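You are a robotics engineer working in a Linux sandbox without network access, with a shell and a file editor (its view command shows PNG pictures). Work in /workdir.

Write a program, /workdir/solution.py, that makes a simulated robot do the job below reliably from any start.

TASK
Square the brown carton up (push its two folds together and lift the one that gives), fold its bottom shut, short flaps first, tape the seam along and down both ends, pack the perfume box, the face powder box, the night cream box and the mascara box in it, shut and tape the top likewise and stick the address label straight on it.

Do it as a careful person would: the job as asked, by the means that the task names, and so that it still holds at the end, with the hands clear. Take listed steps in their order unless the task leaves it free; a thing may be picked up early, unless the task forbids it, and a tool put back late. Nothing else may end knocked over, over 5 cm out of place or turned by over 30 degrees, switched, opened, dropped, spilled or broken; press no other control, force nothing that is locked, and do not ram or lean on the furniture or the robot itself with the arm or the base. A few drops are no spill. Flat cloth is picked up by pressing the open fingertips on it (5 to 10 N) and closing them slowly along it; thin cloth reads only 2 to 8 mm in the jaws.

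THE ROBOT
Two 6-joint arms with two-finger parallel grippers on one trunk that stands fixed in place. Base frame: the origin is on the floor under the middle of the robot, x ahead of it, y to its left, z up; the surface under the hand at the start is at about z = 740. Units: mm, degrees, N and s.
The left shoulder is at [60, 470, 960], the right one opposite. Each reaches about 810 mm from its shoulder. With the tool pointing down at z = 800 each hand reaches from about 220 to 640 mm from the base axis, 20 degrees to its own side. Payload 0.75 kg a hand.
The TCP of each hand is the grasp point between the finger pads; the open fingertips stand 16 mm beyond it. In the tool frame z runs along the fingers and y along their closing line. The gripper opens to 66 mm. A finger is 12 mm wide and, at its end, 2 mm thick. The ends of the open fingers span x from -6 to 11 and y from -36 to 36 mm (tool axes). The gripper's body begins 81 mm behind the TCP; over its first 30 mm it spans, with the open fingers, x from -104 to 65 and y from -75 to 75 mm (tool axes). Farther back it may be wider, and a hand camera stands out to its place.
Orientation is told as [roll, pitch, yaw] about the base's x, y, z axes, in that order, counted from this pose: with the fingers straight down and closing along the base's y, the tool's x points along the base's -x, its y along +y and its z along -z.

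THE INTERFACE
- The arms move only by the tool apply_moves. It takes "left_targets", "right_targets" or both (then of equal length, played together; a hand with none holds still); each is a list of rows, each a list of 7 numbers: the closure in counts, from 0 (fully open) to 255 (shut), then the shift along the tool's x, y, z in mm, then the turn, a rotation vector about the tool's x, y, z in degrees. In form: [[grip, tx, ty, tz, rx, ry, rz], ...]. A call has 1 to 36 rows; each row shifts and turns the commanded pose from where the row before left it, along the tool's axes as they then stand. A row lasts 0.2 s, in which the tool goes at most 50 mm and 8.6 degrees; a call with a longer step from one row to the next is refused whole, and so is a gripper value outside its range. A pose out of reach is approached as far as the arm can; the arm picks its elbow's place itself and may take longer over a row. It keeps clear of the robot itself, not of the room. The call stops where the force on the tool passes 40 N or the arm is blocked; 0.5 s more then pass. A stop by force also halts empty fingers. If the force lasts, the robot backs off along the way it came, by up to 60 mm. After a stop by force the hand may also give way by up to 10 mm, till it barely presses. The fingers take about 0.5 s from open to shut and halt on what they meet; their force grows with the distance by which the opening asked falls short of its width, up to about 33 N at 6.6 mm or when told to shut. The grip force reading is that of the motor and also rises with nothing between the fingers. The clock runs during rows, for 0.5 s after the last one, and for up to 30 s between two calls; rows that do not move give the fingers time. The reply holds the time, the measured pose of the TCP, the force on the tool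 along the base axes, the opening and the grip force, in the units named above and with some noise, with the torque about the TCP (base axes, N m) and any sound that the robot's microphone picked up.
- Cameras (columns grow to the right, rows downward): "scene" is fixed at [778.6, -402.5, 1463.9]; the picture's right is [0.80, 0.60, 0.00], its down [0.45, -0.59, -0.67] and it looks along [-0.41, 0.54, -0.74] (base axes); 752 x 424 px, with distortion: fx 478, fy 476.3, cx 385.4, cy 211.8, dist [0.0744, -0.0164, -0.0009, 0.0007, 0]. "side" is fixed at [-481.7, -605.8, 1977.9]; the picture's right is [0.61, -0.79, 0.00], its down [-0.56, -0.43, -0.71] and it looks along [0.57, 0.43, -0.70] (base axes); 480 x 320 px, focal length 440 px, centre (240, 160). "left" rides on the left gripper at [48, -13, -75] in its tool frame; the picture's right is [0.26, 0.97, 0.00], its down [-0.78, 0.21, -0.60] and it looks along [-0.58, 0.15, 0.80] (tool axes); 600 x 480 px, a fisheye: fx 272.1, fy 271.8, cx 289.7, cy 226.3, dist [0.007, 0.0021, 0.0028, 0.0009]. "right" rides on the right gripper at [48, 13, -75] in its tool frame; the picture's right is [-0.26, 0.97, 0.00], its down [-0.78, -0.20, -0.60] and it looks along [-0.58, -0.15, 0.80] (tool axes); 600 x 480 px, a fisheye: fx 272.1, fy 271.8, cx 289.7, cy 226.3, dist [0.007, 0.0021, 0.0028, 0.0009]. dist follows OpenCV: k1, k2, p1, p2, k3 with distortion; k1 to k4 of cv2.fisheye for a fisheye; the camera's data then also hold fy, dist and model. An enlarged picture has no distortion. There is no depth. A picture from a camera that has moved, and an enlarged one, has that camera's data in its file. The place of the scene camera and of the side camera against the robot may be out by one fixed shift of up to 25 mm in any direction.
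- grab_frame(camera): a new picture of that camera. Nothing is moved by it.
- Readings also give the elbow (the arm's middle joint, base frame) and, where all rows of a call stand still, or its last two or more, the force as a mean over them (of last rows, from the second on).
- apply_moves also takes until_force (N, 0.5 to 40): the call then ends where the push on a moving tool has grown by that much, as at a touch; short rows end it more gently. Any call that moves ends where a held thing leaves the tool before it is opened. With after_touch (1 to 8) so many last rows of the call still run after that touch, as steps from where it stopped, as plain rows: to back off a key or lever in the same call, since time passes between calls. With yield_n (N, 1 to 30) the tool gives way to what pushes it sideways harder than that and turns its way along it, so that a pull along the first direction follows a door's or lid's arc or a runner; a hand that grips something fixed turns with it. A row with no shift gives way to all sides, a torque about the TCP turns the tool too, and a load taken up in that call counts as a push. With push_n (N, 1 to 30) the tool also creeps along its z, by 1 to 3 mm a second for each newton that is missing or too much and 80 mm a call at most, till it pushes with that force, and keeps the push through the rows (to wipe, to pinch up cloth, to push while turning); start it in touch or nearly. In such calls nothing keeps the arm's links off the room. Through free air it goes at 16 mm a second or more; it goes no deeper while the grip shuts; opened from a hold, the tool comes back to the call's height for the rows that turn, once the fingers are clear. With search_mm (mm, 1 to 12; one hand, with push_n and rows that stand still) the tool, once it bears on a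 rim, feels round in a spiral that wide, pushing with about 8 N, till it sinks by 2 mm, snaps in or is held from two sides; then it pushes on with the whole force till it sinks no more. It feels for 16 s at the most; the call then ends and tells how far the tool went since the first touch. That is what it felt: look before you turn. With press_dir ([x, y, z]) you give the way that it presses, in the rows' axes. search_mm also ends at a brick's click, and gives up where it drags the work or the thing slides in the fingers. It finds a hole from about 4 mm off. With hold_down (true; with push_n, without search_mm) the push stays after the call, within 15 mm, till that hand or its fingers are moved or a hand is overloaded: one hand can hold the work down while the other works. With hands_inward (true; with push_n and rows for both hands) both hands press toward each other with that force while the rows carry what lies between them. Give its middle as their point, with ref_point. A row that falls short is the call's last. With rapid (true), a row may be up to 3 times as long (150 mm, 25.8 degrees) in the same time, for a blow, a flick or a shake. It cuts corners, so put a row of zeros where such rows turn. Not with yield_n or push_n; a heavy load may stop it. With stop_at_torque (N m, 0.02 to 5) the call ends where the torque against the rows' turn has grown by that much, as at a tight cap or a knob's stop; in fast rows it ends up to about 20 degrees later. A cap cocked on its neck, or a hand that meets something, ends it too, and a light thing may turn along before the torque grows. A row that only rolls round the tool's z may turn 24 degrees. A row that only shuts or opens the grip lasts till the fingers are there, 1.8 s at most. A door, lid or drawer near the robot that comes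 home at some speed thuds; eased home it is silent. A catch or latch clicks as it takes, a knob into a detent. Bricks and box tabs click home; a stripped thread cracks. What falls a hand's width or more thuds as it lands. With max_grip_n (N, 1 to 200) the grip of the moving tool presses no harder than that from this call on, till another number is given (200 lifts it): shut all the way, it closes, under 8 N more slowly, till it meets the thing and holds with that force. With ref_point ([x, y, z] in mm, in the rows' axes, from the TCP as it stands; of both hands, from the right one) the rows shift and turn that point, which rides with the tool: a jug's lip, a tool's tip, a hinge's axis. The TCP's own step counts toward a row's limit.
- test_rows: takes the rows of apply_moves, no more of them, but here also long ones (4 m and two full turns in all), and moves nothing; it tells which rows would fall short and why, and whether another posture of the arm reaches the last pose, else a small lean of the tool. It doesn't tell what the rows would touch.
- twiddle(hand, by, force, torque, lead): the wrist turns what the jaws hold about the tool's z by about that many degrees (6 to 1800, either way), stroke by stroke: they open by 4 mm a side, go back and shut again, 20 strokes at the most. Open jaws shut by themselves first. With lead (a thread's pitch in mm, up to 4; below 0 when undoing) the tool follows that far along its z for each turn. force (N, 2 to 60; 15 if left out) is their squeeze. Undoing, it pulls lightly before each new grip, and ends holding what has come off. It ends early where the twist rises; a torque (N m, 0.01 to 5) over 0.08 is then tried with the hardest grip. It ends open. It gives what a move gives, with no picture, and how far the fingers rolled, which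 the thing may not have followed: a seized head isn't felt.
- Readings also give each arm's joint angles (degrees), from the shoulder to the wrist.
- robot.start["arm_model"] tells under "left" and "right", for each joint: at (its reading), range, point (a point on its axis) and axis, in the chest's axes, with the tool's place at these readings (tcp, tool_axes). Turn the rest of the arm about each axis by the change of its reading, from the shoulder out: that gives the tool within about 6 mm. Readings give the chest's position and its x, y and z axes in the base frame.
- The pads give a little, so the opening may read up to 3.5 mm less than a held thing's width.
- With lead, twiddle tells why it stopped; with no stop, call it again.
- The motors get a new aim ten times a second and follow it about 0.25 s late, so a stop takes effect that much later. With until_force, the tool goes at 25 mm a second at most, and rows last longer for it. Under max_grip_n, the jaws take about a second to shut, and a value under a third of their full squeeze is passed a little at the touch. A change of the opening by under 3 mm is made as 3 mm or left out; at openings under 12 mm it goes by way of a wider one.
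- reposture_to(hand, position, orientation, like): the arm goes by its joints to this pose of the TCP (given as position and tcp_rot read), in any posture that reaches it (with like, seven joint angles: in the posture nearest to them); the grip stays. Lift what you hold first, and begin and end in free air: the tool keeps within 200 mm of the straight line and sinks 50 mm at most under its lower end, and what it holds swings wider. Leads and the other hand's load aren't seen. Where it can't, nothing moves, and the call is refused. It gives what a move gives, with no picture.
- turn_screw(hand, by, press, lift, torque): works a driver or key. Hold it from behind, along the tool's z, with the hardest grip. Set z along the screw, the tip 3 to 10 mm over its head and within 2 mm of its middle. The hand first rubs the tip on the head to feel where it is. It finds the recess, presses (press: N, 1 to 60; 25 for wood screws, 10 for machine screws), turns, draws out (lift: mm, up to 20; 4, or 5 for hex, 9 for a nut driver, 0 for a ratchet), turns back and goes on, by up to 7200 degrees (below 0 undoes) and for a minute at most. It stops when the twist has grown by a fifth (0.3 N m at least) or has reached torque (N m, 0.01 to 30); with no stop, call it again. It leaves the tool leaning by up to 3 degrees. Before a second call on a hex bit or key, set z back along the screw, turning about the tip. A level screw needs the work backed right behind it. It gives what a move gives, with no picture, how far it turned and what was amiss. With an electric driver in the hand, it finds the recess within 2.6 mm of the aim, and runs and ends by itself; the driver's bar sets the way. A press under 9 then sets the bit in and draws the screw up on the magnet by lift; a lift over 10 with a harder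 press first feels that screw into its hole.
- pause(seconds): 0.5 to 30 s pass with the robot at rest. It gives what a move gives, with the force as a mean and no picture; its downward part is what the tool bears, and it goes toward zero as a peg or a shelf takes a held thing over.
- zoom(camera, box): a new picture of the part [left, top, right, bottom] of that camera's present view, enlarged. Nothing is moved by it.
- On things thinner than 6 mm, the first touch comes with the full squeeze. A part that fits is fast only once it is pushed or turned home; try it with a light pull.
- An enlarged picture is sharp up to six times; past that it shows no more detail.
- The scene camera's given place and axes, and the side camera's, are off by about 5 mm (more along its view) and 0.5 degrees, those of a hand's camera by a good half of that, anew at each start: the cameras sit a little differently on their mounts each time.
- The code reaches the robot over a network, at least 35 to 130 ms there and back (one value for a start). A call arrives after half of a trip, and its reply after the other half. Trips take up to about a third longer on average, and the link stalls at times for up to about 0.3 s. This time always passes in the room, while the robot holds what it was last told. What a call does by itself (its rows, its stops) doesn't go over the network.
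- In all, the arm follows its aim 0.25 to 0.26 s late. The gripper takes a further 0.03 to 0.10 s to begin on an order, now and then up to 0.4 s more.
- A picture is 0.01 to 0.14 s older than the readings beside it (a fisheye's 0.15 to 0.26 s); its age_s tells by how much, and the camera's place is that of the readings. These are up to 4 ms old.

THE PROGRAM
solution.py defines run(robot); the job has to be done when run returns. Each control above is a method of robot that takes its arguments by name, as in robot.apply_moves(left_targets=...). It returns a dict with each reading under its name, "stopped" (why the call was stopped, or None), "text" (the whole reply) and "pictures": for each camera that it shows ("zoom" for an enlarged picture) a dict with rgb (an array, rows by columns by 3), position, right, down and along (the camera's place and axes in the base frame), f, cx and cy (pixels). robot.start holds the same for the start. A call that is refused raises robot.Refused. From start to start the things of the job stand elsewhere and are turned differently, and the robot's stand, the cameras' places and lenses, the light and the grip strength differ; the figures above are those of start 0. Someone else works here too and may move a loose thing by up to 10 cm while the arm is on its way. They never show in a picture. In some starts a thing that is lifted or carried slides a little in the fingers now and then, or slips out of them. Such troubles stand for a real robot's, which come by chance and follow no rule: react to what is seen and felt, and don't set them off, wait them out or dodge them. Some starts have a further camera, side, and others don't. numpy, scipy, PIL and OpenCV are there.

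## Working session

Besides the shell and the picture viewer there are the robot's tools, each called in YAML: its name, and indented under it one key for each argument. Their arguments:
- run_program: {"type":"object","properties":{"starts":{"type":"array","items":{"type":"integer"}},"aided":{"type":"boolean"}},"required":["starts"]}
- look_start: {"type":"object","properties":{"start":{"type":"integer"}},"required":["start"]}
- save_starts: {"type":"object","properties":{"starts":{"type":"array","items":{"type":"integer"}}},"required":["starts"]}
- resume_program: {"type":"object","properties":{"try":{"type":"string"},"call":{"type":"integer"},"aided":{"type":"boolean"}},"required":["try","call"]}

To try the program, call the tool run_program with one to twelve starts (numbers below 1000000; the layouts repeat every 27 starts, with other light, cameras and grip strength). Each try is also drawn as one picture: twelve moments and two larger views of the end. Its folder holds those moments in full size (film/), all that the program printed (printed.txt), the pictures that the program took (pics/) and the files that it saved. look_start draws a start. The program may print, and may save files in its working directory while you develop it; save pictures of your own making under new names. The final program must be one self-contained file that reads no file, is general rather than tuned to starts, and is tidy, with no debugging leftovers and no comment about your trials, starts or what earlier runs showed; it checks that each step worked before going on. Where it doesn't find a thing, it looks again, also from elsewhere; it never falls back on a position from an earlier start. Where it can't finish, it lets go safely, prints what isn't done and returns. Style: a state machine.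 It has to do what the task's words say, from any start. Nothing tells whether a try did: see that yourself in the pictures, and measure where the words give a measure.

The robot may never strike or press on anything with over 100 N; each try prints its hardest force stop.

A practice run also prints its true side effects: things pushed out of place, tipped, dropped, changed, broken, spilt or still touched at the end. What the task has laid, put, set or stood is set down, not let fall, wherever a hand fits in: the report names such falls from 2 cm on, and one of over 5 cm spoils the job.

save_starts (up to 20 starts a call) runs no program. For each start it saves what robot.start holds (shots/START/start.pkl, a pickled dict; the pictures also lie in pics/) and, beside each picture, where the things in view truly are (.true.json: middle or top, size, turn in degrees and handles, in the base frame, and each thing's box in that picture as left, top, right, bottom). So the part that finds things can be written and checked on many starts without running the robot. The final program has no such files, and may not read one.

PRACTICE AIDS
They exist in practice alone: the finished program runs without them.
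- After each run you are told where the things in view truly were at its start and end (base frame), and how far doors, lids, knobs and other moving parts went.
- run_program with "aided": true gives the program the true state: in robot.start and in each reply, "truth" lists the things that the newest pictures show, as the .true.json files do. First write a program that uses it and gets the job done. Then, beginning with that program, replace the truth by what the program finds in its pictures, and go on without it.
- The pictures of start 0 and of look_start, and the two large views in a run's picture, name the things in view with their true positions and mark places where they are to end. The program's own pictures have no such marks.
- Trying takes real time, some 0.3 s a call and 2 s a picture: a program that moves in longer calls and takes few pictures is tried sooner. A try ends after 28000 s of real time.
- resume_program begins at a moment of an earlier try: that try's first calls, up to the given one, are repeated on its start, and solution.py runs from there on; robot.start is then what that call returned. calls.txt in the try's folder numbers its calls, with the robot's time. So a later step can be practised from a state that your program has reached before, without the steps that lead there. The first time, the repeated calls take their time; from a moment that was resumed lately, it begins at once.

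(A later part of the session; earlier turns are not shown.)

```bash
cd /workdir && cat dev/core.py
```

```text
from itertools import product

import cv2
import numpy as np
from scipy.ndimage import binary_opening, distance_transform_edt, map_coordinates
from scipy.optimize import least_squares
from scipy.spatial.distance import cdist
from scipy.spatial.transform import Rotation

TABLE = 740.0
EX, EY, EZ = np.eye(3)
TOOL_DOWN = np.diag([-1.0, 1.0, -1.0])
STRETCHED = 12.0    # rows stall where the wrist is bent less than this


class Trouble(Exception):
    """A step did not work."""


class Stopped(Trouble):
    """An arm was stopped on its way."""


# ---------------------------------------------------------------- geometry

def vec(*a):
    return np.array(a if len(a) > 1 else a[0], float)


def unit(v):
    v = vec(v)
    return v / np.linalg.norm(v)


def cross(a, b):
    return np.array([a[1] * b[2] - a[2] * b[1], a[2] * b[0] - a[0] * b[2], a[0] * b[1] - a[1] * b[0]])


def rot(v):
    """Rotation matrix of a rotation vector in degrees."""
    return cv2.Rodrigues(np.radians(vec(v)))[0]


def rotvec(R):
    return Rotation.from_matrix(R).as_rotvec(degrees=True)


def tool_axes(z, x=None, y=None):
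    """Tool orientation from the fingers' direction and a rough x or y axis."""
    z = unit(z)
    if x is None:
        x = cross(vec(y), z)
    x = unit(vec(x) - z * (vec(x) @ z))
    return np.stack([x, cross(z, x), z], 1)


def sind(a):
    return np.sin(np.radians(a))


def cosd(a):
    return np.cos(np.radians(a))


def wrap(a, period=360.0):
    return (a + period / 2) % period - period / 2


class Pose:
    """A place and an orientation."""

    def __init__(self, p=(0, 0, 0), R=None):
        self.p = vec(p)
        self.R = np.eye(3) if R is None else R

    def __matmul__(self, o):
        if isinstance(o, Pose):
            return Pose(self.p + self.R @ o.p, self.R @ o.R)
        return vec(o) @ self.R.T + self.p

    def inv(self):
        return Pose(-self.R.T @ self.p, self.R.T)

    def shifted(self, d):
        return Pose(self.p + vec(d), self.R)

    def back(self, d):
        return Pose(self.p - d * self.R[:, 2], self.R)

    def turned(self, v, about):
        Q = rot(v)
        return Pose(vec(about) + Q @ (self.p - vec(about)), Q @ self.R)

    def toward(self, o, t):
        return Pose(self.p + t * (o.p - self.p), rot(t * rotvec(o.R @ self.R.T)) @ self.R)

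    def gap(self, o):
        return np.linalg.norm(o.p - self.p), np.linalg.norm(rotvec(o.R @ self.R.T))


# ---------------------------------------------------------------- arms

class Arm:
    """One arm: kinematics, its joints' give and friction, and where it was last told to be."""

    JOINTS = [0, 1, 3, 4, 5, 6]
    GIVE = vec(0.68, 0.22, 0.2, 0.9, 0.45, 4.8)          # degrees per N m
    FRICTION = vec(0.1, 0.7, 0.39, 0.14, 0.17, 0.17)     # degrees of lag

    def __init__(self, name, start):
        m, chest = start["arm_model"][name], vec(start["chest position"])
        self.name, self.side = name, 1 if name == "left" else -1
        self.at = vec(m["at"])[self.JOINTS]
        self.limits = vec(m["range"])[self.JOINTS]
        self.points = vec(m["point"])[self.JOINTS] + chest
        self.axes = np.array([unit(m["axis"][i]) for i in self.JOINTS])
        u, _, vt = np.linalg.svd(vec(m["tool_axes"]).T)
        self.home = Pose(vec(m["tcp"]) + chest, u @ vt)
        self.lengths = np.linalg.norm(np.diff([*self.points[[1, 2, 4]], self.home.p], axis=0), axis=1)
        self.offset = np.zeros(6)    # true joint angles less those read
        self.skew = np.zeros(6)      # how the camera sits off its given place
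        self.table_tone = vec(-0.26, 0.03, 5.05)
        self.load = (0.0, np.zeros(3))
        self.grip = 0
        self.lag = np.zeros(6)
        self.trim = np.zeros(6)
        self.read(start)
        self.guess_aim()
        self.q_goal = self.q + self.offset

    def chain(self, q):
        R, t, points, axes = np.eye(3), np.zeros(3), np.empty((6, 3)), np.empty((6, 3))
        turn = self.axes * np.radians(q - self.at)[:, None]
        for i in range(6):
            points[i], axes[i] = R @ self.points[i] + t, R @ self.axes[i]
            R = R @ cv2.Rodrigues(turn[i])[0]
            t = points[i] - R @ self.points[i]
        return Pose(R @ self.home.p + t, R @ self.home.R), points, axes

    def fk(self, q):
        return self.chain(q)[0]

    def ik(self, goal, q, rounds=40):
        """Joint angles for a pose, from a first guess, and by how much they miss it."""
        q = vec(q)
        for _ in range(rounds):
            pose, points, axes = self.chain(q)
            e = np.concatenate([goal.p - pose.p, 200 * np.radians(rotvec(goal.R @ pose.R.T))])
            if e @ e < 0.002:
                break
            J = np.vstack([np.cross(axes, pose.p - points).T, 200 * axes.T])
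            d = np.degrees(J.T @ np.linalg.solve(J @ J.T + 30 * np.eye(6), e))
            q = np.clip(q + d * min(1, 20 / np.abs(d).max()), *self.limits.T)
        return q, np.linalg.norm(e)

    def wrist(self, goal):
        """From the shoulder to the wrist, for this pose of the tool."""
        return goal.back(self.lengths[2]).p - self.points[1]

    def slack(self, goal):
        """How much reach is left at this pose."""
        return self.lengths[0] + self.lengths[1] - np.linalg.norm(self.wrist(goal))

    def postures(self, goal):
        """The joint angles that reach a pose with the elbow up: one set for each way of the wrist."""
        (a, b, _), w = self.lengths, self.wrist(goal)
        d = np.linalg.norm(w)
        if not 80 < d < a + b - 1:
            return []
        rise = np.degrees(np.arcsin(w[2] / d))
        upper = rise + np.degrees(np.arccos((a * a + d * d - b * b) / (2 * a * d)))
        fore = rise - np.degrees(np.arccos((b * b + d * d - a * a) / (2 * b * d)))
        heading = np.degrees(np.arctan2(w[1], w[0]))
        M = (rot(heading * EZ) @ rot(-fore * EY)).T @ goal.R @ rot(-90 * EY)
        roll, pitch, twist = np.degrees([np.arctan2(M[1, 0], -M[2, 0]), np.arccos(np.clip(M[0, 0], -1, 1)),
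                                         np.arctan2(M[0, 1], M[0, 2])])
        out = []
        for sign, half in ((1, 0), (-1, 180)):
            q = vec(-self.side * heading, 78.7 - upper, 11.3 + upper - fore,
                    wrap(half - self.side * roll), sign * pitch, wrap(half - self.side * twist))
            if np.all(q > self.limits[:, 0]) and np.all(q < self.limits[:, 1]):
                out.append(q)
        return out

    def follow(self, poses, q):
        """The joint angles along a path, beginning near q; None if the arm cannot follow it."""
        out = []
        for pose in poses:
            q_new, miss = self.ik(pose, q, 12)
            if miss > 1 or (out and np.abs(q_new - q).max() > 25):
                return None
            q = q_new
            out.append(q)
        return np.array(out)

    def entries(self, poses):
        """The ways in which the arm can follow a path, the one with the least swing first."""
        ways = [self.follow(poses, q) for q in self.postures(poses[0])]
        ways = [w for w in ways if w is not None and np.abs(w[:, 4]).min() > STRETCHED + 2
                and np.all(w > self.limits[:, 0] + 3) and np.all(w < self.limits[:, 1] - 3)]
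        return sorted(ways, key=lambda w: np.abs(w[0] - self.q_goal).sum() + np.abs(np.diff(w, axis=0)).sum())

    def read(self, reply):
        n = self.name
        turn = Rotation.from_euler("xyz", reply[n + "_tcp_rot"], degrees=True).as_matrix()
        self.reading = Pose(reply[n + "_position"], turn @ TOOL_DOWN)
        self.q = self.ik(self.reading, vec(reply[n + "_joint angles"])[self.JOINTS], 3)[0]
        self.width = reply[n + "_width"]
        self.force = vec(reply.get(n + "_mean force", reply[n + "_contact_force"]))
        self.moment = vec(reply[n + "_moment"])

    @property
    def pose(self):
        """Where the tool truly is."""
        return self.fk(self.q + self.offset)

    def sag(self, q, push=None):
        """How far the joints give under the arm's weight, its load and a push of the tool."""
        pose, P, axes = self.chain(q)
        weights = [(0.4 * P[1] + 0.6 * P[2], 0.48, 2), (0.4 * P[2] + 0.6 * P[3], 0.2, 3),
                   (0.4 * P[3] + 0.6 * P[4], 0.25, 4), (P[5], 0.07, 5), (pose.back(110).p, 0.42, 6),
                   (pose @ self.load[1], self.load[0], 6)]
        forces = [(at, -9.81 * kg * EZ, n) for at, kg, n in weights]
        if push is not None:
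            forces.append((pose @ push[1], -vec(push[0]), 6))
        torque = np.zeros(6)
        for at, f, n in forces:
            torque[:n] += np.sum(axes[:n] * np.cross(at - P[:n], f), 1) / 1000
        return self.GIVE * torque

    def solve(self, track):
        """The joint angles for a track of poses or joint angles, from where the arm is."""
        q, out = self.q_goal, []
        for goal in track:
            q, miss = self.ik(goal, q) if isinstance(goal, Pose) else (goal, 0)
            if miss > 6:
                raise Trouble("the %s arm does not reach %s" % (self.name, goal.p.round()))
            out.append(q)
        return out

    def rows(self, angles, grips, pushes):
        """Rows that take the true arm through these joint angles; notes the new aim."""
        q, rows = self.q_goal, []
        for q_new, grip, push in zip(angles, grips, pushes):
            self.lag = np.clip(self.lag + (q_new - q) / 0.12, -1, 1)
            q = q_new
            self.q_aim = q - self.offset - self.sag(q, push) + self.FRICTION * self.lag + self.trim
            aim = self.fk(self.q_aim)
            step = self.aim.inv() @ aim
            shift, turn = step.p, rotvec(step.R)
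            scale = min(1, 49.5 / max(np.linalg.norm(shift), 1e-6), 8.5 / max(np.linalg.norm(turn), 1e-6))
            self.aim = self.aim @ Pose(shift * scale, rot(turn * scale))
            self.grip = self.grip if grip is None else grip
            rows.append([int(self.grip)] + (np.r_[shift, turn] * scale).tolist())
        self.q_goal = q
        return rows

    def learn(self, gain=0.7):
        """After a move through free air, take what is left of the miss into the trim."""
        miss = self.q_goal - self.offset - self.q
        if np.abs(miss).max() < 2.5:
            self.trim = np.clip(self.trim + gain * miss, -1.5, 1.5)

    def guess_aim(self):
        """Work out the aim from the force that the motors report."""
        pose, P, axes = self.chain(self.q)
        torque = np.sum(axes * (np.cross(pose.p - P, self.force) / 1000 + self.moment), 1)
        self.q_aim = self.q - self.sag(self.q) - self.GIVE * torque
        self.aim = self.fk(self.q_aim)
        self.q_goal, self.lag = self.q + self.offset, np.zeros(6)

    @property
    def goal(self):
        """Where the tool was last sent."""
        return self.fk(self.q_goal)


def sample(start, ways, step, turn=6.0):
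    """Poses along straight legs through the ways, at most so far apart."""
    out = []
    for way in ways:
        mm, deg = start.gap(way)
        n = max(1, int(np.ceil(max(mm / step, deg / turn))))
        out += [start.toward(way, (i + 1) / n) for i in range(n)]
        start = way
    return out


def dense(ways, step=25.0):
    return [ways[0]] + sample(ways[0], ways[1:], step, 8.0)


class Rig:
    """Both arms, moved in true coordinates."""

    def __init__(self, robot):
        self.robot = robot
        self.left, self.right = Arm("left", robot.start), Arm("right", robot.start)
        self.arms = (self.left, self.right)
        self.reply = robot.start

    def note(self, reply):
        self.reply = reply
        for arm in self.arms:
            arm.read(reply)
        return reply

    def play(self, tracks, grips=None, pushes=None, free=False, **options):
        """Play lists of poses, one pose a row, on one or both arms."""
        n = max(len(t) for t in tracks.values())

        def padded(items):
            items = items if isinstance(items, list) else [items]
            return items + items[-1:] * (n - len(items))

        angles = {arm: arm.solve(padded(track)) for arm, track in tracks.items()}
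        rows = {arm: arm.rows(qs, padded((grips or {}).get(arm)), padded((pushes or {}).get(arm)))
                for arm, qs in angles.items()}
        for i in range(0, n, 36):
            targets = {arm.name + "_targets": r[i:i + 36] for arm, r in rows.items()}
            stopped = self.note(self.robot.apply_moves(**targets, **options))["stopped"]
            if stopped:
                self.regain(stopped, *self.arms)
        if free:
            for arm in tracks:
                arm.learn()

    def regain(self, why, *arms):
        """After a stop, find out what these arms now aim at."""
        self.note(self.robot.pause(seconds=0.8))
        for arm in arms:
            arm.guess_aim()
        raise Stopped(why)

    def move(self, arm, *ways, step=30.0, turn=6.0, grip=None, push=None, **options):
        self.play({arm: sample(arm.goal, ways, step, turn)}, {arm: grip}, {arm: push}, **options)

    def move_all(self, ways, step=30.0, turn=6.0, **options):
        self.play({arm: sample(arm.goal, way, step, turn) for arm, way in ways.items()}, **options)

    def settle(self, goals, within=1.0):
        """Go to these poses in free air and take out what the joints' friction leaves."""
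        for _ in range(4):
            self.move_all({arm: [goal] for arm, goal in goals.items()}, 15.0, free=True)
            if all(arm.pose.gap(goal)[0] < within for arm, goal in goals.items()):
                break

    def swing(self, arm, q, grip=None):
        """Go to these joint angles, all joints turning evenly."""
        line = np.linspace(arm.q_goal, q, 41)
        stretched = np.flatnonzero(np.abs(line[:, 4]) < STRETCHED)
        if len(stretched):
            first, last = line[np.clip(stretched[[0, -1]] + (-1, 1), 0, 40)]
            self.glide(arm, first, grip)
            for stop in np.linspace(first, last, int(np.abs(last - first).max() / 60) + 2)[1:]:
                self.reposture(arm, stop)
        self.glide(arm, q, grip)

    def glide(self, arm, q, grip):
        n = int(np.abs(q - arm.q_goal).sum() / 3) + 2
        track, last = [], arm.q_goal
        for t in np.linspace(0, 1, n)[1:]:
            here = arm.q_goal + t * (q - arm.q_goal)
            mm, deg = arm.fk(last).gap(arm.fk(here))
            if mm > 25 or deg > 4.5 or np.abs(here - last).max() > 5 or t == 1:
                track.append(here)
                last = here
        self.play({arm: track}, {arm: grip}, free=True)
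        self.confirm(arm)

    def reposture(self, arm, q):
        """Take the wrist through its stretched position, where rows would stall."""
        arm.rows([q], [None], [None])
        arm.aim = arm.fk(arm.q_aim)
        turn = Rotation.from_matrix(arm.aim.R @ TOOL_DOWN).as_euler("xyz", degrees=True)
        try:
            self.note(self.robot.reposture_to(hand=arm.name, position=arm.aim.p.tolist(), orientation=turn.tolist(),
                                              like=np.insert(arm.q_aim, 2, 0).tolist()))
        except self.robot.Refused as why:
            self.regain(str(why), arm)
        self.confirm(arm)

    def confirm(self, arm):
        mm, deg = arm.pose.gap(arm.goal)
        if mm > 20 or deg > 12 or np.abs(arm.q + arm.offset - arm.q_goal).max() > 20:
            self.regain("the %s arm is not where it was sent" % arm.name, arm)

    def set_grip(self, grips, force=200):
        """Open or shut the fingers, pressing no harder than the force."""
        for arm, grip in grips.items():
            arm.grip = grip
        rows = {arm.name + "_targets": [[int(grip), 0, 0, 0, 0, 0, 0]] for arm, grip in grips.items()}
        self.note(self.robot.apply_moves(**rows, max_grip_n=force))


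def opening(width):
    """The grip value for an opening in mm."""
    return round(255 * (1 - min(width, 66) / 66))
```

```bash
cd /workdir && cat dev/p_1cam.py dev/p_2room.py dev/p_3see.py
```

```text
# ---------------------------------------------------------------- cameras

class View:
    """A picture with its lens and the place it was taken from."""

    def __init__(self, picture):
        self.rgb = picture["rgb"]
        u, _, vt = np.linalg.svd(vec([picture[k] for k in ("right", "down", "along")]).T)
        self.pose = Pose(picture["position"], u @ vt)
        self.f = vec(picture["f"], picture.get("fy", picture["f"]))
        self.centre = vec(picture["cx"], picture["cy"])
        self.fisheye = picture.get("model") == "fisheye"
        self.dist = vec(list(picture.get("dist", ())) + [0] * 5)[:5]

    def bend(self, t):
        k, s = self.dist, t * t
        return 1 + s * (k[0] + s * (k[1] + s * (k[2] + s * k[3])))

    def warp(self, a, b):
        k1, k2, p1, p2, k3 = self.dist
        s = np.minimum(a * a + b * b, 2.0)
        return 1 + s * (k1 + s * (k2 + s * k3)), 2 * p1 * a * b + p2 * (s + 2 * a * a), p1 * (s + 2 * b * b) + 2 * p2 * a * b

    def project(self, points, pose=None):
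        x, y, z = np.moveaxis((pose or self.pose).inv() @ points, -1, 0)
        if self.fisheye:
            r = np.hypot(x, y) + 1e-9
            t = np.arctan2(r, z)
            scale = t * self.bend(t) / r
            a, b = x * scale, y * scale
        else:
            a, b = x / np.maximum(z, 1e-3), y / np.maximum(z, 1e-3)
            gain, da, db = self.warp(a, b)
            a, b = a * gain + da, b * gain + db
        return np.stack([a, b], -1) * self.f + self.centre

    def rays(self, pixels):
        a0, b0 = np.moveaxis((vec(pixels) - self.centre) / self.f, -1, 0)
        if self.fisheye:
            t = r = np.hypot(a0, b0) + 1e-9
            for _ in range(5):
                t = r / self.bend(t)
            d = np.stack([a0 * np.sin(t) / r, b0 * np.sin(t) / r, np.cos(t)], -1)
        else:
            a, b = a0, b0
            for _ in range(6):
                gain, da, db = self.warp(a, b)
                a, b = (a0 - da) / gain, (b0 - db) / gain
            d = np.stack([a, b, np.ones_like(a)], -1)
        return (d / np.linalg.norm(d, axis=-1, keepdims=True)) @ self.pose.R.T

    def on_level(self, pixels, z):
        d = self.rays(pixels)
        return self.pose.p + d * ((z - self.pose.p[2]) / d[..., 2:])

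    def pick(self, image, pixels):
        """The image's values at these pixels."""
        p = np.asarray(pixels, np.float32)
        grid = p.reshape(-1, p.shape[-2] if p.ndim > 1 else 1, 2)
        return cv2.remap(image, grid, None, cv2.INTER_LINEAR).reshape(p.shape[:-1] + image.shape[2:])


# ---------------------------------------------------------------- keeping clear

def shell(x0, x1, y0, y1, z0, z1, pitch=22.0):
    """Points all over the faces of a block, as balls of no size."""
    axes = [np.linspace(a, b, int(np.ceil((b - a) / pitch)) + 1) for a, b in ((x0, x1), (y0, y1), (z0, z1))]
    grid = np.stack(np.meshgrid(*axes, indexing="ij"), -1).reshape(-1, 3)
    grid = grid[((grid == grid.min(0)) | (grid == grid.max(0))).any(1)]
    return np.c_[grid, np.zeros(len(grid))]


PALM = np.vstack([shell(-24, 28, -75, 75, -111, -77), shell(20, 68, -28, 28, -98, -72),
                  shell(-104, -44, -22, 22, -152, -105), shell(-44, -20, -22, 22, -105, -85),
                  [[0, 0, -135, 32], [0, 0, -165, 32], [0, 0, -200, 38]]])


def fingers(width):
    """Balls along the edges of both fingers at this opening."""
    balls = []
    for t in np.linspace(0, 1, 5):
        for x in (-1 - 24 * t, 10 + 20 * t):
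            for y in (width / 2, width / 2 + 2 + 26 * t):
                balls += [[x, y, 16 - 76 * t, 0], [x, -y, 16 - 76 * t, 0]]
    return vec(balls)


class Block:
    """A box in the room: its middle pose and its size."""

    def __init__(self, pose, size):
        self.pose, self.size = pose, vec(size)

    def distance(self, points):
        d = np.abs((points - self.pose.p) @ self.pose.R) - self.size / 2
        return np.linalg.norm(np.maximum(d, 0), axis=-1) + np.minimum(d.max(-1), 0)


class Group:
    """Blocks taken as one thing."""

    def __init__(self, blocks):
        self.blocks = blocks

    def distance(self, points):
        return np.min([block.distance(points) for block in self.blocks], 0)


def placed(pose, balls):
    return np.c_[pose @ balls[:, :3], balls[:, 3]]


def balls_of(blocks):
    return np.vstack([placed(b.pose, shell(*np.outer(b.size, (-0.5, 0.5)).ravel())) for b in blocks])


def swept(poses, width=0.0):
    """Balls of the hand at all these poses."""
    hand = np.vstack([PALM, fingers(width)])
    return np.vstack([placed(pose, hand) for pose in poses])


def thinned(balls, pitch=12.0):
    return balls[np.unique(np.round(balls / pitch), axis=0, return_index=True)[1]]


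def gap(thing, balls):
    return (thing.distance(balls[:, :3]) - balls[:, 3]).min()


class Room:
    """What the arms have to keep clear of, and ways round it."""

    def __init__(self, rig):
        self.rig = rig
        self.blocks = {"table": Block(Pose((700, 0, TABLE - 50)), (1000, 3000, 100)),
                       "deck": Block(Pose((-122, 0, 738)), (600, 3000, 200))}
        self.carried = {arm: np.zeros((0, 4)) for arm in rig.arms}
        self.random = np.random.default_rng(0)

    def body(self, arm, q, width=None):
        """The arm, its hand and what it carries, as balls (x, y, z, radius)."""
        pose, joints, _ = arm.chain(q)
        width = (66 if arm.grip < 200 else arm.width) if width is None else width
        hand = np.vstack([PALM, fingers(width), self.carried[arm]])
        t = np.linspace(0, 1, 8)[:, None]
        links = np.vstack([joints[1] + (joints[2] - joints[1]) * t[4:], joints[2] + (joints[4] - joints[2]) * t])
        return np.vstack([placed(pose, hand), np.c_[links, np.full(len(links), 36.0)]])

    def gaps(self, arm, q, width=None, other=None, but=()):
        """The distance from the arm at these joint angles to each thing, and to the balls of the other arm."""
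        balls = self.body(arm, q, width)
        gaps = {name: gap(block, balls) for name, block in self.blocks.items() if name not in but}
        if other is not None:
            gaps["other arm"] = (cdist(balls[:, :3], other[:, :3]) - balls[:, 3:] - other[:, 3]).min() - 8
        return gaps

    def free(self, balls, but=("table",)):
        """The least distance from these balls to a thing."""
        return min(gap(block, balls) for name, block in self.blocks.items() if name not in but)

    def partner(self, arm):
        other = self.rig.right if arm is self.rig.left else self.rig.left
        return self.body(other, other.q_goal)

    def clearance(self, arm, qs, width=None, other=None, but=()):
        return min(min(self.gaps(arm, q, width, other, but).values()) for q in qs)

    def route(self, arm, goal, width=None, margin=30.0):
        """Joint angles to pass on a free way to the goal."""
        other, start = self.partner(arm), arm.q_goal
        ends = [self.gaps(arm, q, width, other) for q in (start, goal)]

        def free(q):
            away = [np.abs(q - end).max() for end in (start, goal)]
            gaps = self.gaps(arm, q, width, other)
            if abs(q[4]) < STRETCHED + 2 and gaps["other arm"] < 110 and away[0] > 15:
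                return False
            return all(d >= min(margin, *(e[name] - 4 + 0.4 * a for e, a in zip(ends, away))) for name, d in gaps.items())

        def joined(a, b):
            n = int(np.abs((b - a) * (1, 1, 1, 0.5, 0.5, 0.3)).sum() / 2.5) + 2
            return all(free(a + t * (b - a)) for t in self.random.permutation(np.linspace(0, 1, n)))

        if joined(start, goal):
            return [goal]
        trees = [[start]], [[goal]]
        for attempt in range(600):
            spread = vec(20, 25, 25, 30, 30, 30) * min(1.5, 0.3 + attempt / 60)
            q = start + self.random.random() * (goal - start) + spread * self.random.normal(size=6)
            q = np.clip(q, arm.limits[:, 0] + 8, arm.limits[:, 1] - 8)
            tcp = arm.fk(q).p
            if not (150 < tcp[0] < 680 and tcp[2] < 1300 and abs(q[0]) < 85 and free(q)):
                continue
            links = []
            for tree in trees:
                near = sorted(tree, key=lambda way: np.abs(way[-1] - q).sum())[:3]
                links.append(next((way for way in near if joined(way[-1], q)), None))
            if links[0] and links[1]:
                return links[0][1:] + [q] + links[1][::-1]
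            for tree, way in zip(trees, links):
                if way:
                    tree.append(way + [q])
        raise Trouble("no free way for the %s arm" % arm.name)

    def travel(self, arm, q, grip=None):
        """Take the arm to these joint angles without touching anything."""
        for tries_left in (2, 1, 0):
            try:
                for stop in self.route(arm, q, None if grip is None else 66):
                    self.rig.swing(arm, stop, grip)
                return
            except Stopped as why:
                print("travel", arm.name, why, arm.q, stop)  # DEV
                if not tries_left:
                    raise

    def choose(self, arm, paths, width=None, but=(), enough=15.0):
        """Of several paths, the first that is clear enough, or the clearest: (its number, joint angles, clearance)."""
        best = None
        for rank, ways in enumerate(paths):
            if not all(arm.slack(pose) > 4 for pose in ways):
                continue
            for qs in arm.entries(dense(ways)):
                room = self.clearance(arm, qs, width, None, but)
                score = min(room, enough) - 0.3 * rank - 0.004 * np.abs(qs[0] - arm.q_goal).sum() - 2 * (qs[0, 4] < 0)
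                if best is None or score > best[0]:
                    best = score, rank, qs, room
            if best and best[3] > enough - 0.3 * rank:
                break
        if best is None:
            raise Trouble("the %s arm does not reach %s" % (arm.name, paths[0][-1].p.round()))
        return best[1:]

    def enter(self, arm, paths, grip, but=("carton", "table")):
        """Go to the beginning of the best of these paths; returns its number."""
        rank, qs, room = self.choose(arm, paths, None if grip is None else 66 * (1 - grip / 255), but)
        print("   enter", arm.name, rank, qs[0].round(), qs[-1].round(), round(room))  # DEV
        if room < -4:
            raise Trouble("no room for the %s hand" % arm.name)
        self.travel(arm, qs[0], grip)
        return rank


# ---------------------------------------------------------------- seeing

ANY = (-9, 9)
COLOURS = {    # ranges of warmth, greenness and brightness, as logarithms against the table's
    "table": ((-0.1, 0.1), (-0.05, 0.05), (-0.9, 0.35)),
    "card": ((0.55, 1.6), (-0.1, 0.2), (-1.6, 9)),
    "purple": ((-0.15, 0.33), (-9, -0.25), (-2, 9)),
    "pink": ((0.25, 0.75), (-0.55, -0.08), (-0.8, 9)),
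    "blue": ((-9, -0.25), (-0.25, 0.02), (-2, 9)),
    "grey": ((0.11, 0.5), (-0.1, 0.06), ANY),
    "dark": ((-0.4, 0.6), (-0.2, 0.2), (-9, -0.6)),
    "white": ((0.13, 0.45), (-0.08, 0.05), (0.1, 9)),
    "red": ((0.75, 9), (-9, -0.22), (-2, 9)),
    "orange": ((1.02, 9), (-0.2, 0.4), (-1.6, 9))}
CORNERS = vec([(x, y, z) for x in (-0.5, 0.5) for y in (-0.5, 0.5) for z in (-0.5, 0.5)])
EDGES = np.array([(i, i | bit) for i in range(8) for bit in (1, 2, 4) if not i & bit])


def corners(blocks):
    return np.vstack([b.pose @ (CORNERS * b.size) for b in blocks])


def hits(blocks, eye, points):
    """Which of the rays from the eye through these points meet a block."""
    met = np.zeros(len(points), bool)
    for b in blocks:
        start, way = (eye - b.pose.p) @ b.pose.R, (points - eye) @ b.pose.R + 1e-9
        t = (b.size / 2 * vec(-1, 1)[:, None, None] - start) / way
        met |= np.maximum(t.min(0).max(1), 0) < t.max(0).min(1)
    return met


class Sight(View):
    """A hand camera's picture, sorted by colour; its place follows the arm's calibration."""

    def __init__(self, picture, arm):
        super().__init__(picture)
        self.arm, self.q, self.mount = arm, arm.q, arm.reading.inv() @ self.pose
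        self.rgb = cv2.GaussianBlur(self.rgb.astype(np.float32), (0, 0), 0.7)
        tone = np.log(self.rgb + 4) @ np.float32([[1, -0.5, 1 / 3], [0, 1, 1 / 3], [-1, -0.5, 1 / 3]])
        bluish = cv2.inRange(tone, (-0.5, -0.04, 4.3), (-0.13, 0.09, 5.6)) > 0
        if bluish.mean() > 0.02:
            arm.table_tone = np.median(tone[bluish], 0)
        self.tone = tone - arm.table_tone.astype(np.float32)
        self.masks = {}
        self.hidden = np.zeros(self.rgb.shape[:2], np.uint8)
        for finger in (fingers(arm.width)[side::2, :3] for side in (0, 1)):
            outline = cv2.convexHull(np.int32(self.project(finger, self.mount)))
            cv2.polylines(cv2.fillConvexPoly(self.hidden, outline, 1), [outline], True, 1, 12)
        self.place()

    def place(self):
        mount = self.mount.turned(self.arm.skew[3:], self.mount.p).shifted(self.arm.skew[:3])
        self.pose = self.arm.fk(self.q + self.arm.offset) @ mount

    def mask(self, colour):
        """1 where the picture has this colour; "not table" is all but the table."""
        if colour.startswith("not "):
            return 1 - self.mask(colour[4:])
        if colour not in self.masks:
            self.masks[colour] = np.float32(cv2.inRange(self.tone, *zip(*COLOURS[colour])) > 0)
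        return self.masks[colour]

    def shows(self, colour, points):
        return self.pick(self.mask(colour), self.project(points))

    def rim(self, blocks, pitch):
        """Points on the blocks' outline as seen from here: (corner, corner, share) and the outward directions."""
        c = corners(blocks)
        ends = (EDGES + 8 * np.arange(len(blocks))[:, None, None]).reshape(-1, 2)
        counts = (np.linalg.norm(c[ends[:, 0]] - c[ends[:, 1]], axis=1) / pitch).astype(int)
        a, b = np.repeat(ends, counts, axis=0).T
        t = np.concatenate([(np.arange(n) + 0.5) / max(n, 1) for n in counts])[:, None]
        points = c[a] + t * (c[b] - c[a])
        side = np.cross(c[b] - c[a], points - self.pose.p)
        side /= np.linalg.norm(side, axis=1, keepdims=True) + 1e-9
        met = [hits(blocks, self.pose.p, points + d * side) for d in (-0.2, 0.2)]
        keep = met[0] != met[1]
        keep[keep] = ~hits(blocks, self.pose.p, points[keep] + (5 * np.where(met[0], 1, -1)[:, None] * side)[keep])
        return a[keep], b[keep], t[keep], (np.where(met[0], 1, -1)[:, None] * side)[keep]


class Match:
    """The edges that a picture shows near the outline of some blocks."""

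    def __init__(self, sight, blocks, colour, reach, pitch=5.0, behind="table"):
        a, b, t, outward = sight.rim(blocks, pitch)
        c = corners(blocks)
        points = c[a] + t * (c[b] - c[a])
        self.sight, self.doubts = sight, 0
        self.a, self.b, self.t, self.pixels, self.normals = a[:0], b[:0], t[:0], np.zeros((0, 2)), np.zeros((0, 2))
        if not len(a):
            return
        pixels = sight.project(points)
        per_mm = sight.project(points + outward) - pixels
        along = sight.project(points + 1e-3 * (c[b] - c[a])) - pixels
        normal = along[:, ::-1] * (1, -1) / (np.linalg.norm(along, axis=1, keepdims=True) + 1e-12)
        scale = np.sum(per_mm * normal, 1, keepdims=True)
        normal, scale = normal * np.sign(scale), np.abs(scale) + 1e-6
        steps = np.linspace(-1, 1, 41)
        line = pixels[:, None] + (np.maximum(reach * scale, 2.5) * steps)[..., None] * normal[:, None]

        def beside(image, px):
            return sight.pick(image, line + px * normal[:, None])

        inside, outside = beside(sight.mask(colour), -2.5), beside(sight.mask(behind), 3)
        step = np.linalg.norm(beside(sight.rgb, -1) - beside(sight.rgb, 1), axis=-1)
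        strength = step * (inside > 0.5) * (outside > 0.5) * (1 - 0.5 * steps ** 2)
        best = strength.argmax(1)
        near = step ** 4 * (np.abs(line - line[np.arange(len(a)), best][:, None]).max(-1) < 1.6) + 1e-9
        size = sight.rgb.shape[1::-1]
        seen = np.all((line[:, [0, -1]] > 4) & (line[:, [0, -1]] < vec(size) - 4), axis=(1, 2))
        seen &= sight.pick(sight.hidden, pixels) == 0
        found = seen & (strength.max(1) > 12)
        self.doubts = np.sum(seen & ~found & (beside(sight.mask(behind), -3)[:, 20] > 0.5))
        if not colour.startswith("not "):
            self.doubts += np.sum(seen & ~found & (beside(sight.mask(colour), 3)[:, 20] > 0.5))
        self.a, self.b, self.t = a[found], b[found], t[found]
        self.pixels = (np.sum(line * near[..., None], 1) / near.sum(1, keepdims=True))[found]
        self.normals = (normal / scale)[found]

    def misses(self, c):
        """How far, in mm, the outline of blocks with these corners lies outside the edges found."""
        return np.sum((self.sight.project(c[self.a] + self.t * (c[self.b] - c[self.a])) - self.pixels) * self.normals, 1)


def softened(misses, scale):
    """Residuals in which what lies far off counts little."""
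    return np.sign(misses) * scale * np.sqrt(np.log1p((misses / scale) ** 2))


def fit(sights, shape, guess, spread, colour, reaches=(10, 6, 3), pitch=5.0, behind="table"):
    """Fit the numbers of shape(numbers), a list of blocks, to the pictures.

    Returns them, the share of the visible outline that agrees, and their standard errors."""
    x, guess, spread = vec(guess), vec(guess), vec(spread)
    for reach in reaches:
        matches = [Match(s, shape(x), colour, reach, pitch, behind) for s in sights]

        def residuals(x):
            c = corners(shape(x))
            return np.concatenate([softened(m.misses(c), reach / 3) / 3 for m in matches] + [(x - guess) / spread])

        result = least_squares(residuals, x, x_scale=spread, diff_step=None, max_nfev=8, xtol=1e-4, ftol=1e-3)
        x = result.x
    misses = np.abs(np.concatenate([m.misses(corners(shape(x))) for m in matches]))
    share = np.sum(misses < 2.2) / (len(misses) + sum(m.doubts for m in matches) + 3)
    return x, share, np.sqrt(np.diag(np.linalg.inv(result.jac.T @ result.jac)))


def scan(score, origin, pitch, size, yaws=range(0, 180, 6), ring=10.0):
    """The best place (x, y, yaw) and its worth for a rectangle on a map that is high inside it and low round it."""
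    n = int(np.hypot(*size) / 2 / pitch + ring / pitch) + 1
    grid = np.stack(np.meshgrid(*[np.arange(-n, n + 1) * pitch] * 2, indexing="ij"), -1)
    best = (-np.inf, None)
    for yaw in yaws:
        out = (np.abs(grid @ rot(yaw * EZ)[:2, :2]) - vec(size) / 2).max(-1)
        inner, band = out < 0, (out > 2) & (out < 2 + ring)
        worth = cv2.filter2D(score, -1, np.float32(inner / inner.sum() - 0.5 * band / band.sum()), borderType=cv2.BORDER_CONSTANT)
        at = np.unravel_index(worth.argmax(), worth.shape)
        if worth[at] > best[0]:
            best = worth[at], vec(*(vec(origin[:2]) + pitch * vec(at)), yaw)
    return best[1], best[0]


def level(origin, extent, pitch, z):
    """A level grid of points."""
    x, y = np.meshgrid(*[o + np.arange(0, e, pitch) for o, e in zip(origin, extent)], indexing="ij")
    return np.stack([x, y, np.full_like(x, z)], -1)


def lying(x, z=TABLE):
    """The pose of (x, y, yaw) at this height."""
    return Pose((x[0], x[1], z), rot(x[2] * EZ))


def place_of(pose):
    """The (x, y, yaw) of a level pose."""
    return vec(*pose.p[:2], np.degrees(np.arctan2(pose.R[1, 0], pose.R[0, 0])))


def solid(sights, points, views=1):
    """1 at the points through which fewer than so many pictures show the table."""
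    return np.float32(sum(s.shows("table", points) > 0.9 for s in sights) < views)


# ---------------------------------------------------------------- the carton

LENGTH, WIDTH, FLAP, CARD, SLIT = 200.0, 140.0, 70.0, 4.0, 6.0
LONG_HINGE, SHORT_HINGE = 46.0, 42.0      # from the middle of a wall to the hinges of its flaps


def carton_blocks(pose, shear=90.0, up=(0, 0, 0, 0), down=(0, 0, 0, 0)):
    """The walls and flaps of the carton; its x runs along the long walls and its z along the tube.

    The flaps' angles go round it: right (-y), far (+x), left, near."""
    slant = vec(cosd(shear), sind(shear), 0) * WIDTH / 2
    hinges = [-EX * LENGTH / 2 - slant, EX * LENGTH / 2 - slant, EX * LENGTH / 2 + slant, -EX * LENGTH / 2 + slant]
    blocks = []
    for i, (a, b) in enumerate(zip(hinges, hinges[1:] + hinges[:1])):
        along, length, half = unit(b - a), (LENGTH, WIDTH)[i % 2], (LONG_HINGE, SHORT_HINGE)[i % 2]
        wall = pose @ Pose((a + b) / 2, np.stack([along, cross(EZ, along), EZ], 1))
        blocks.append(Block(wall @ Pose((0, -1.7, 0)), (length, CARD, 2 * half)))
        for end, angle in ((1, up[i]), (-1, down[i])):
            flap = wall @ Pose((0, 0, end * half), rot(-end * angle * EX))
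            blocks.append(Block(flap @ Pose((0, -1.7, end * FLAP / 2)), (length - SLIT, CARD, FLAP)))
    return blocks


def lying_middle(pose, shear):
    """The middle of the carton that lies on a long wall, bottom flaps toward -x, upper long wall toward -y."""
    return pose @ Pose((0, WIDTH / 2 * (1 - cosd(shear)), 3.7 + WIDTH / 2 * sind(shear)), np.stack([EY, -EZ, -EX], 1))


def flat_carton(pose, shear=2.0):
    return carton_blocks(lying_middle(pose, shear), shear)
```

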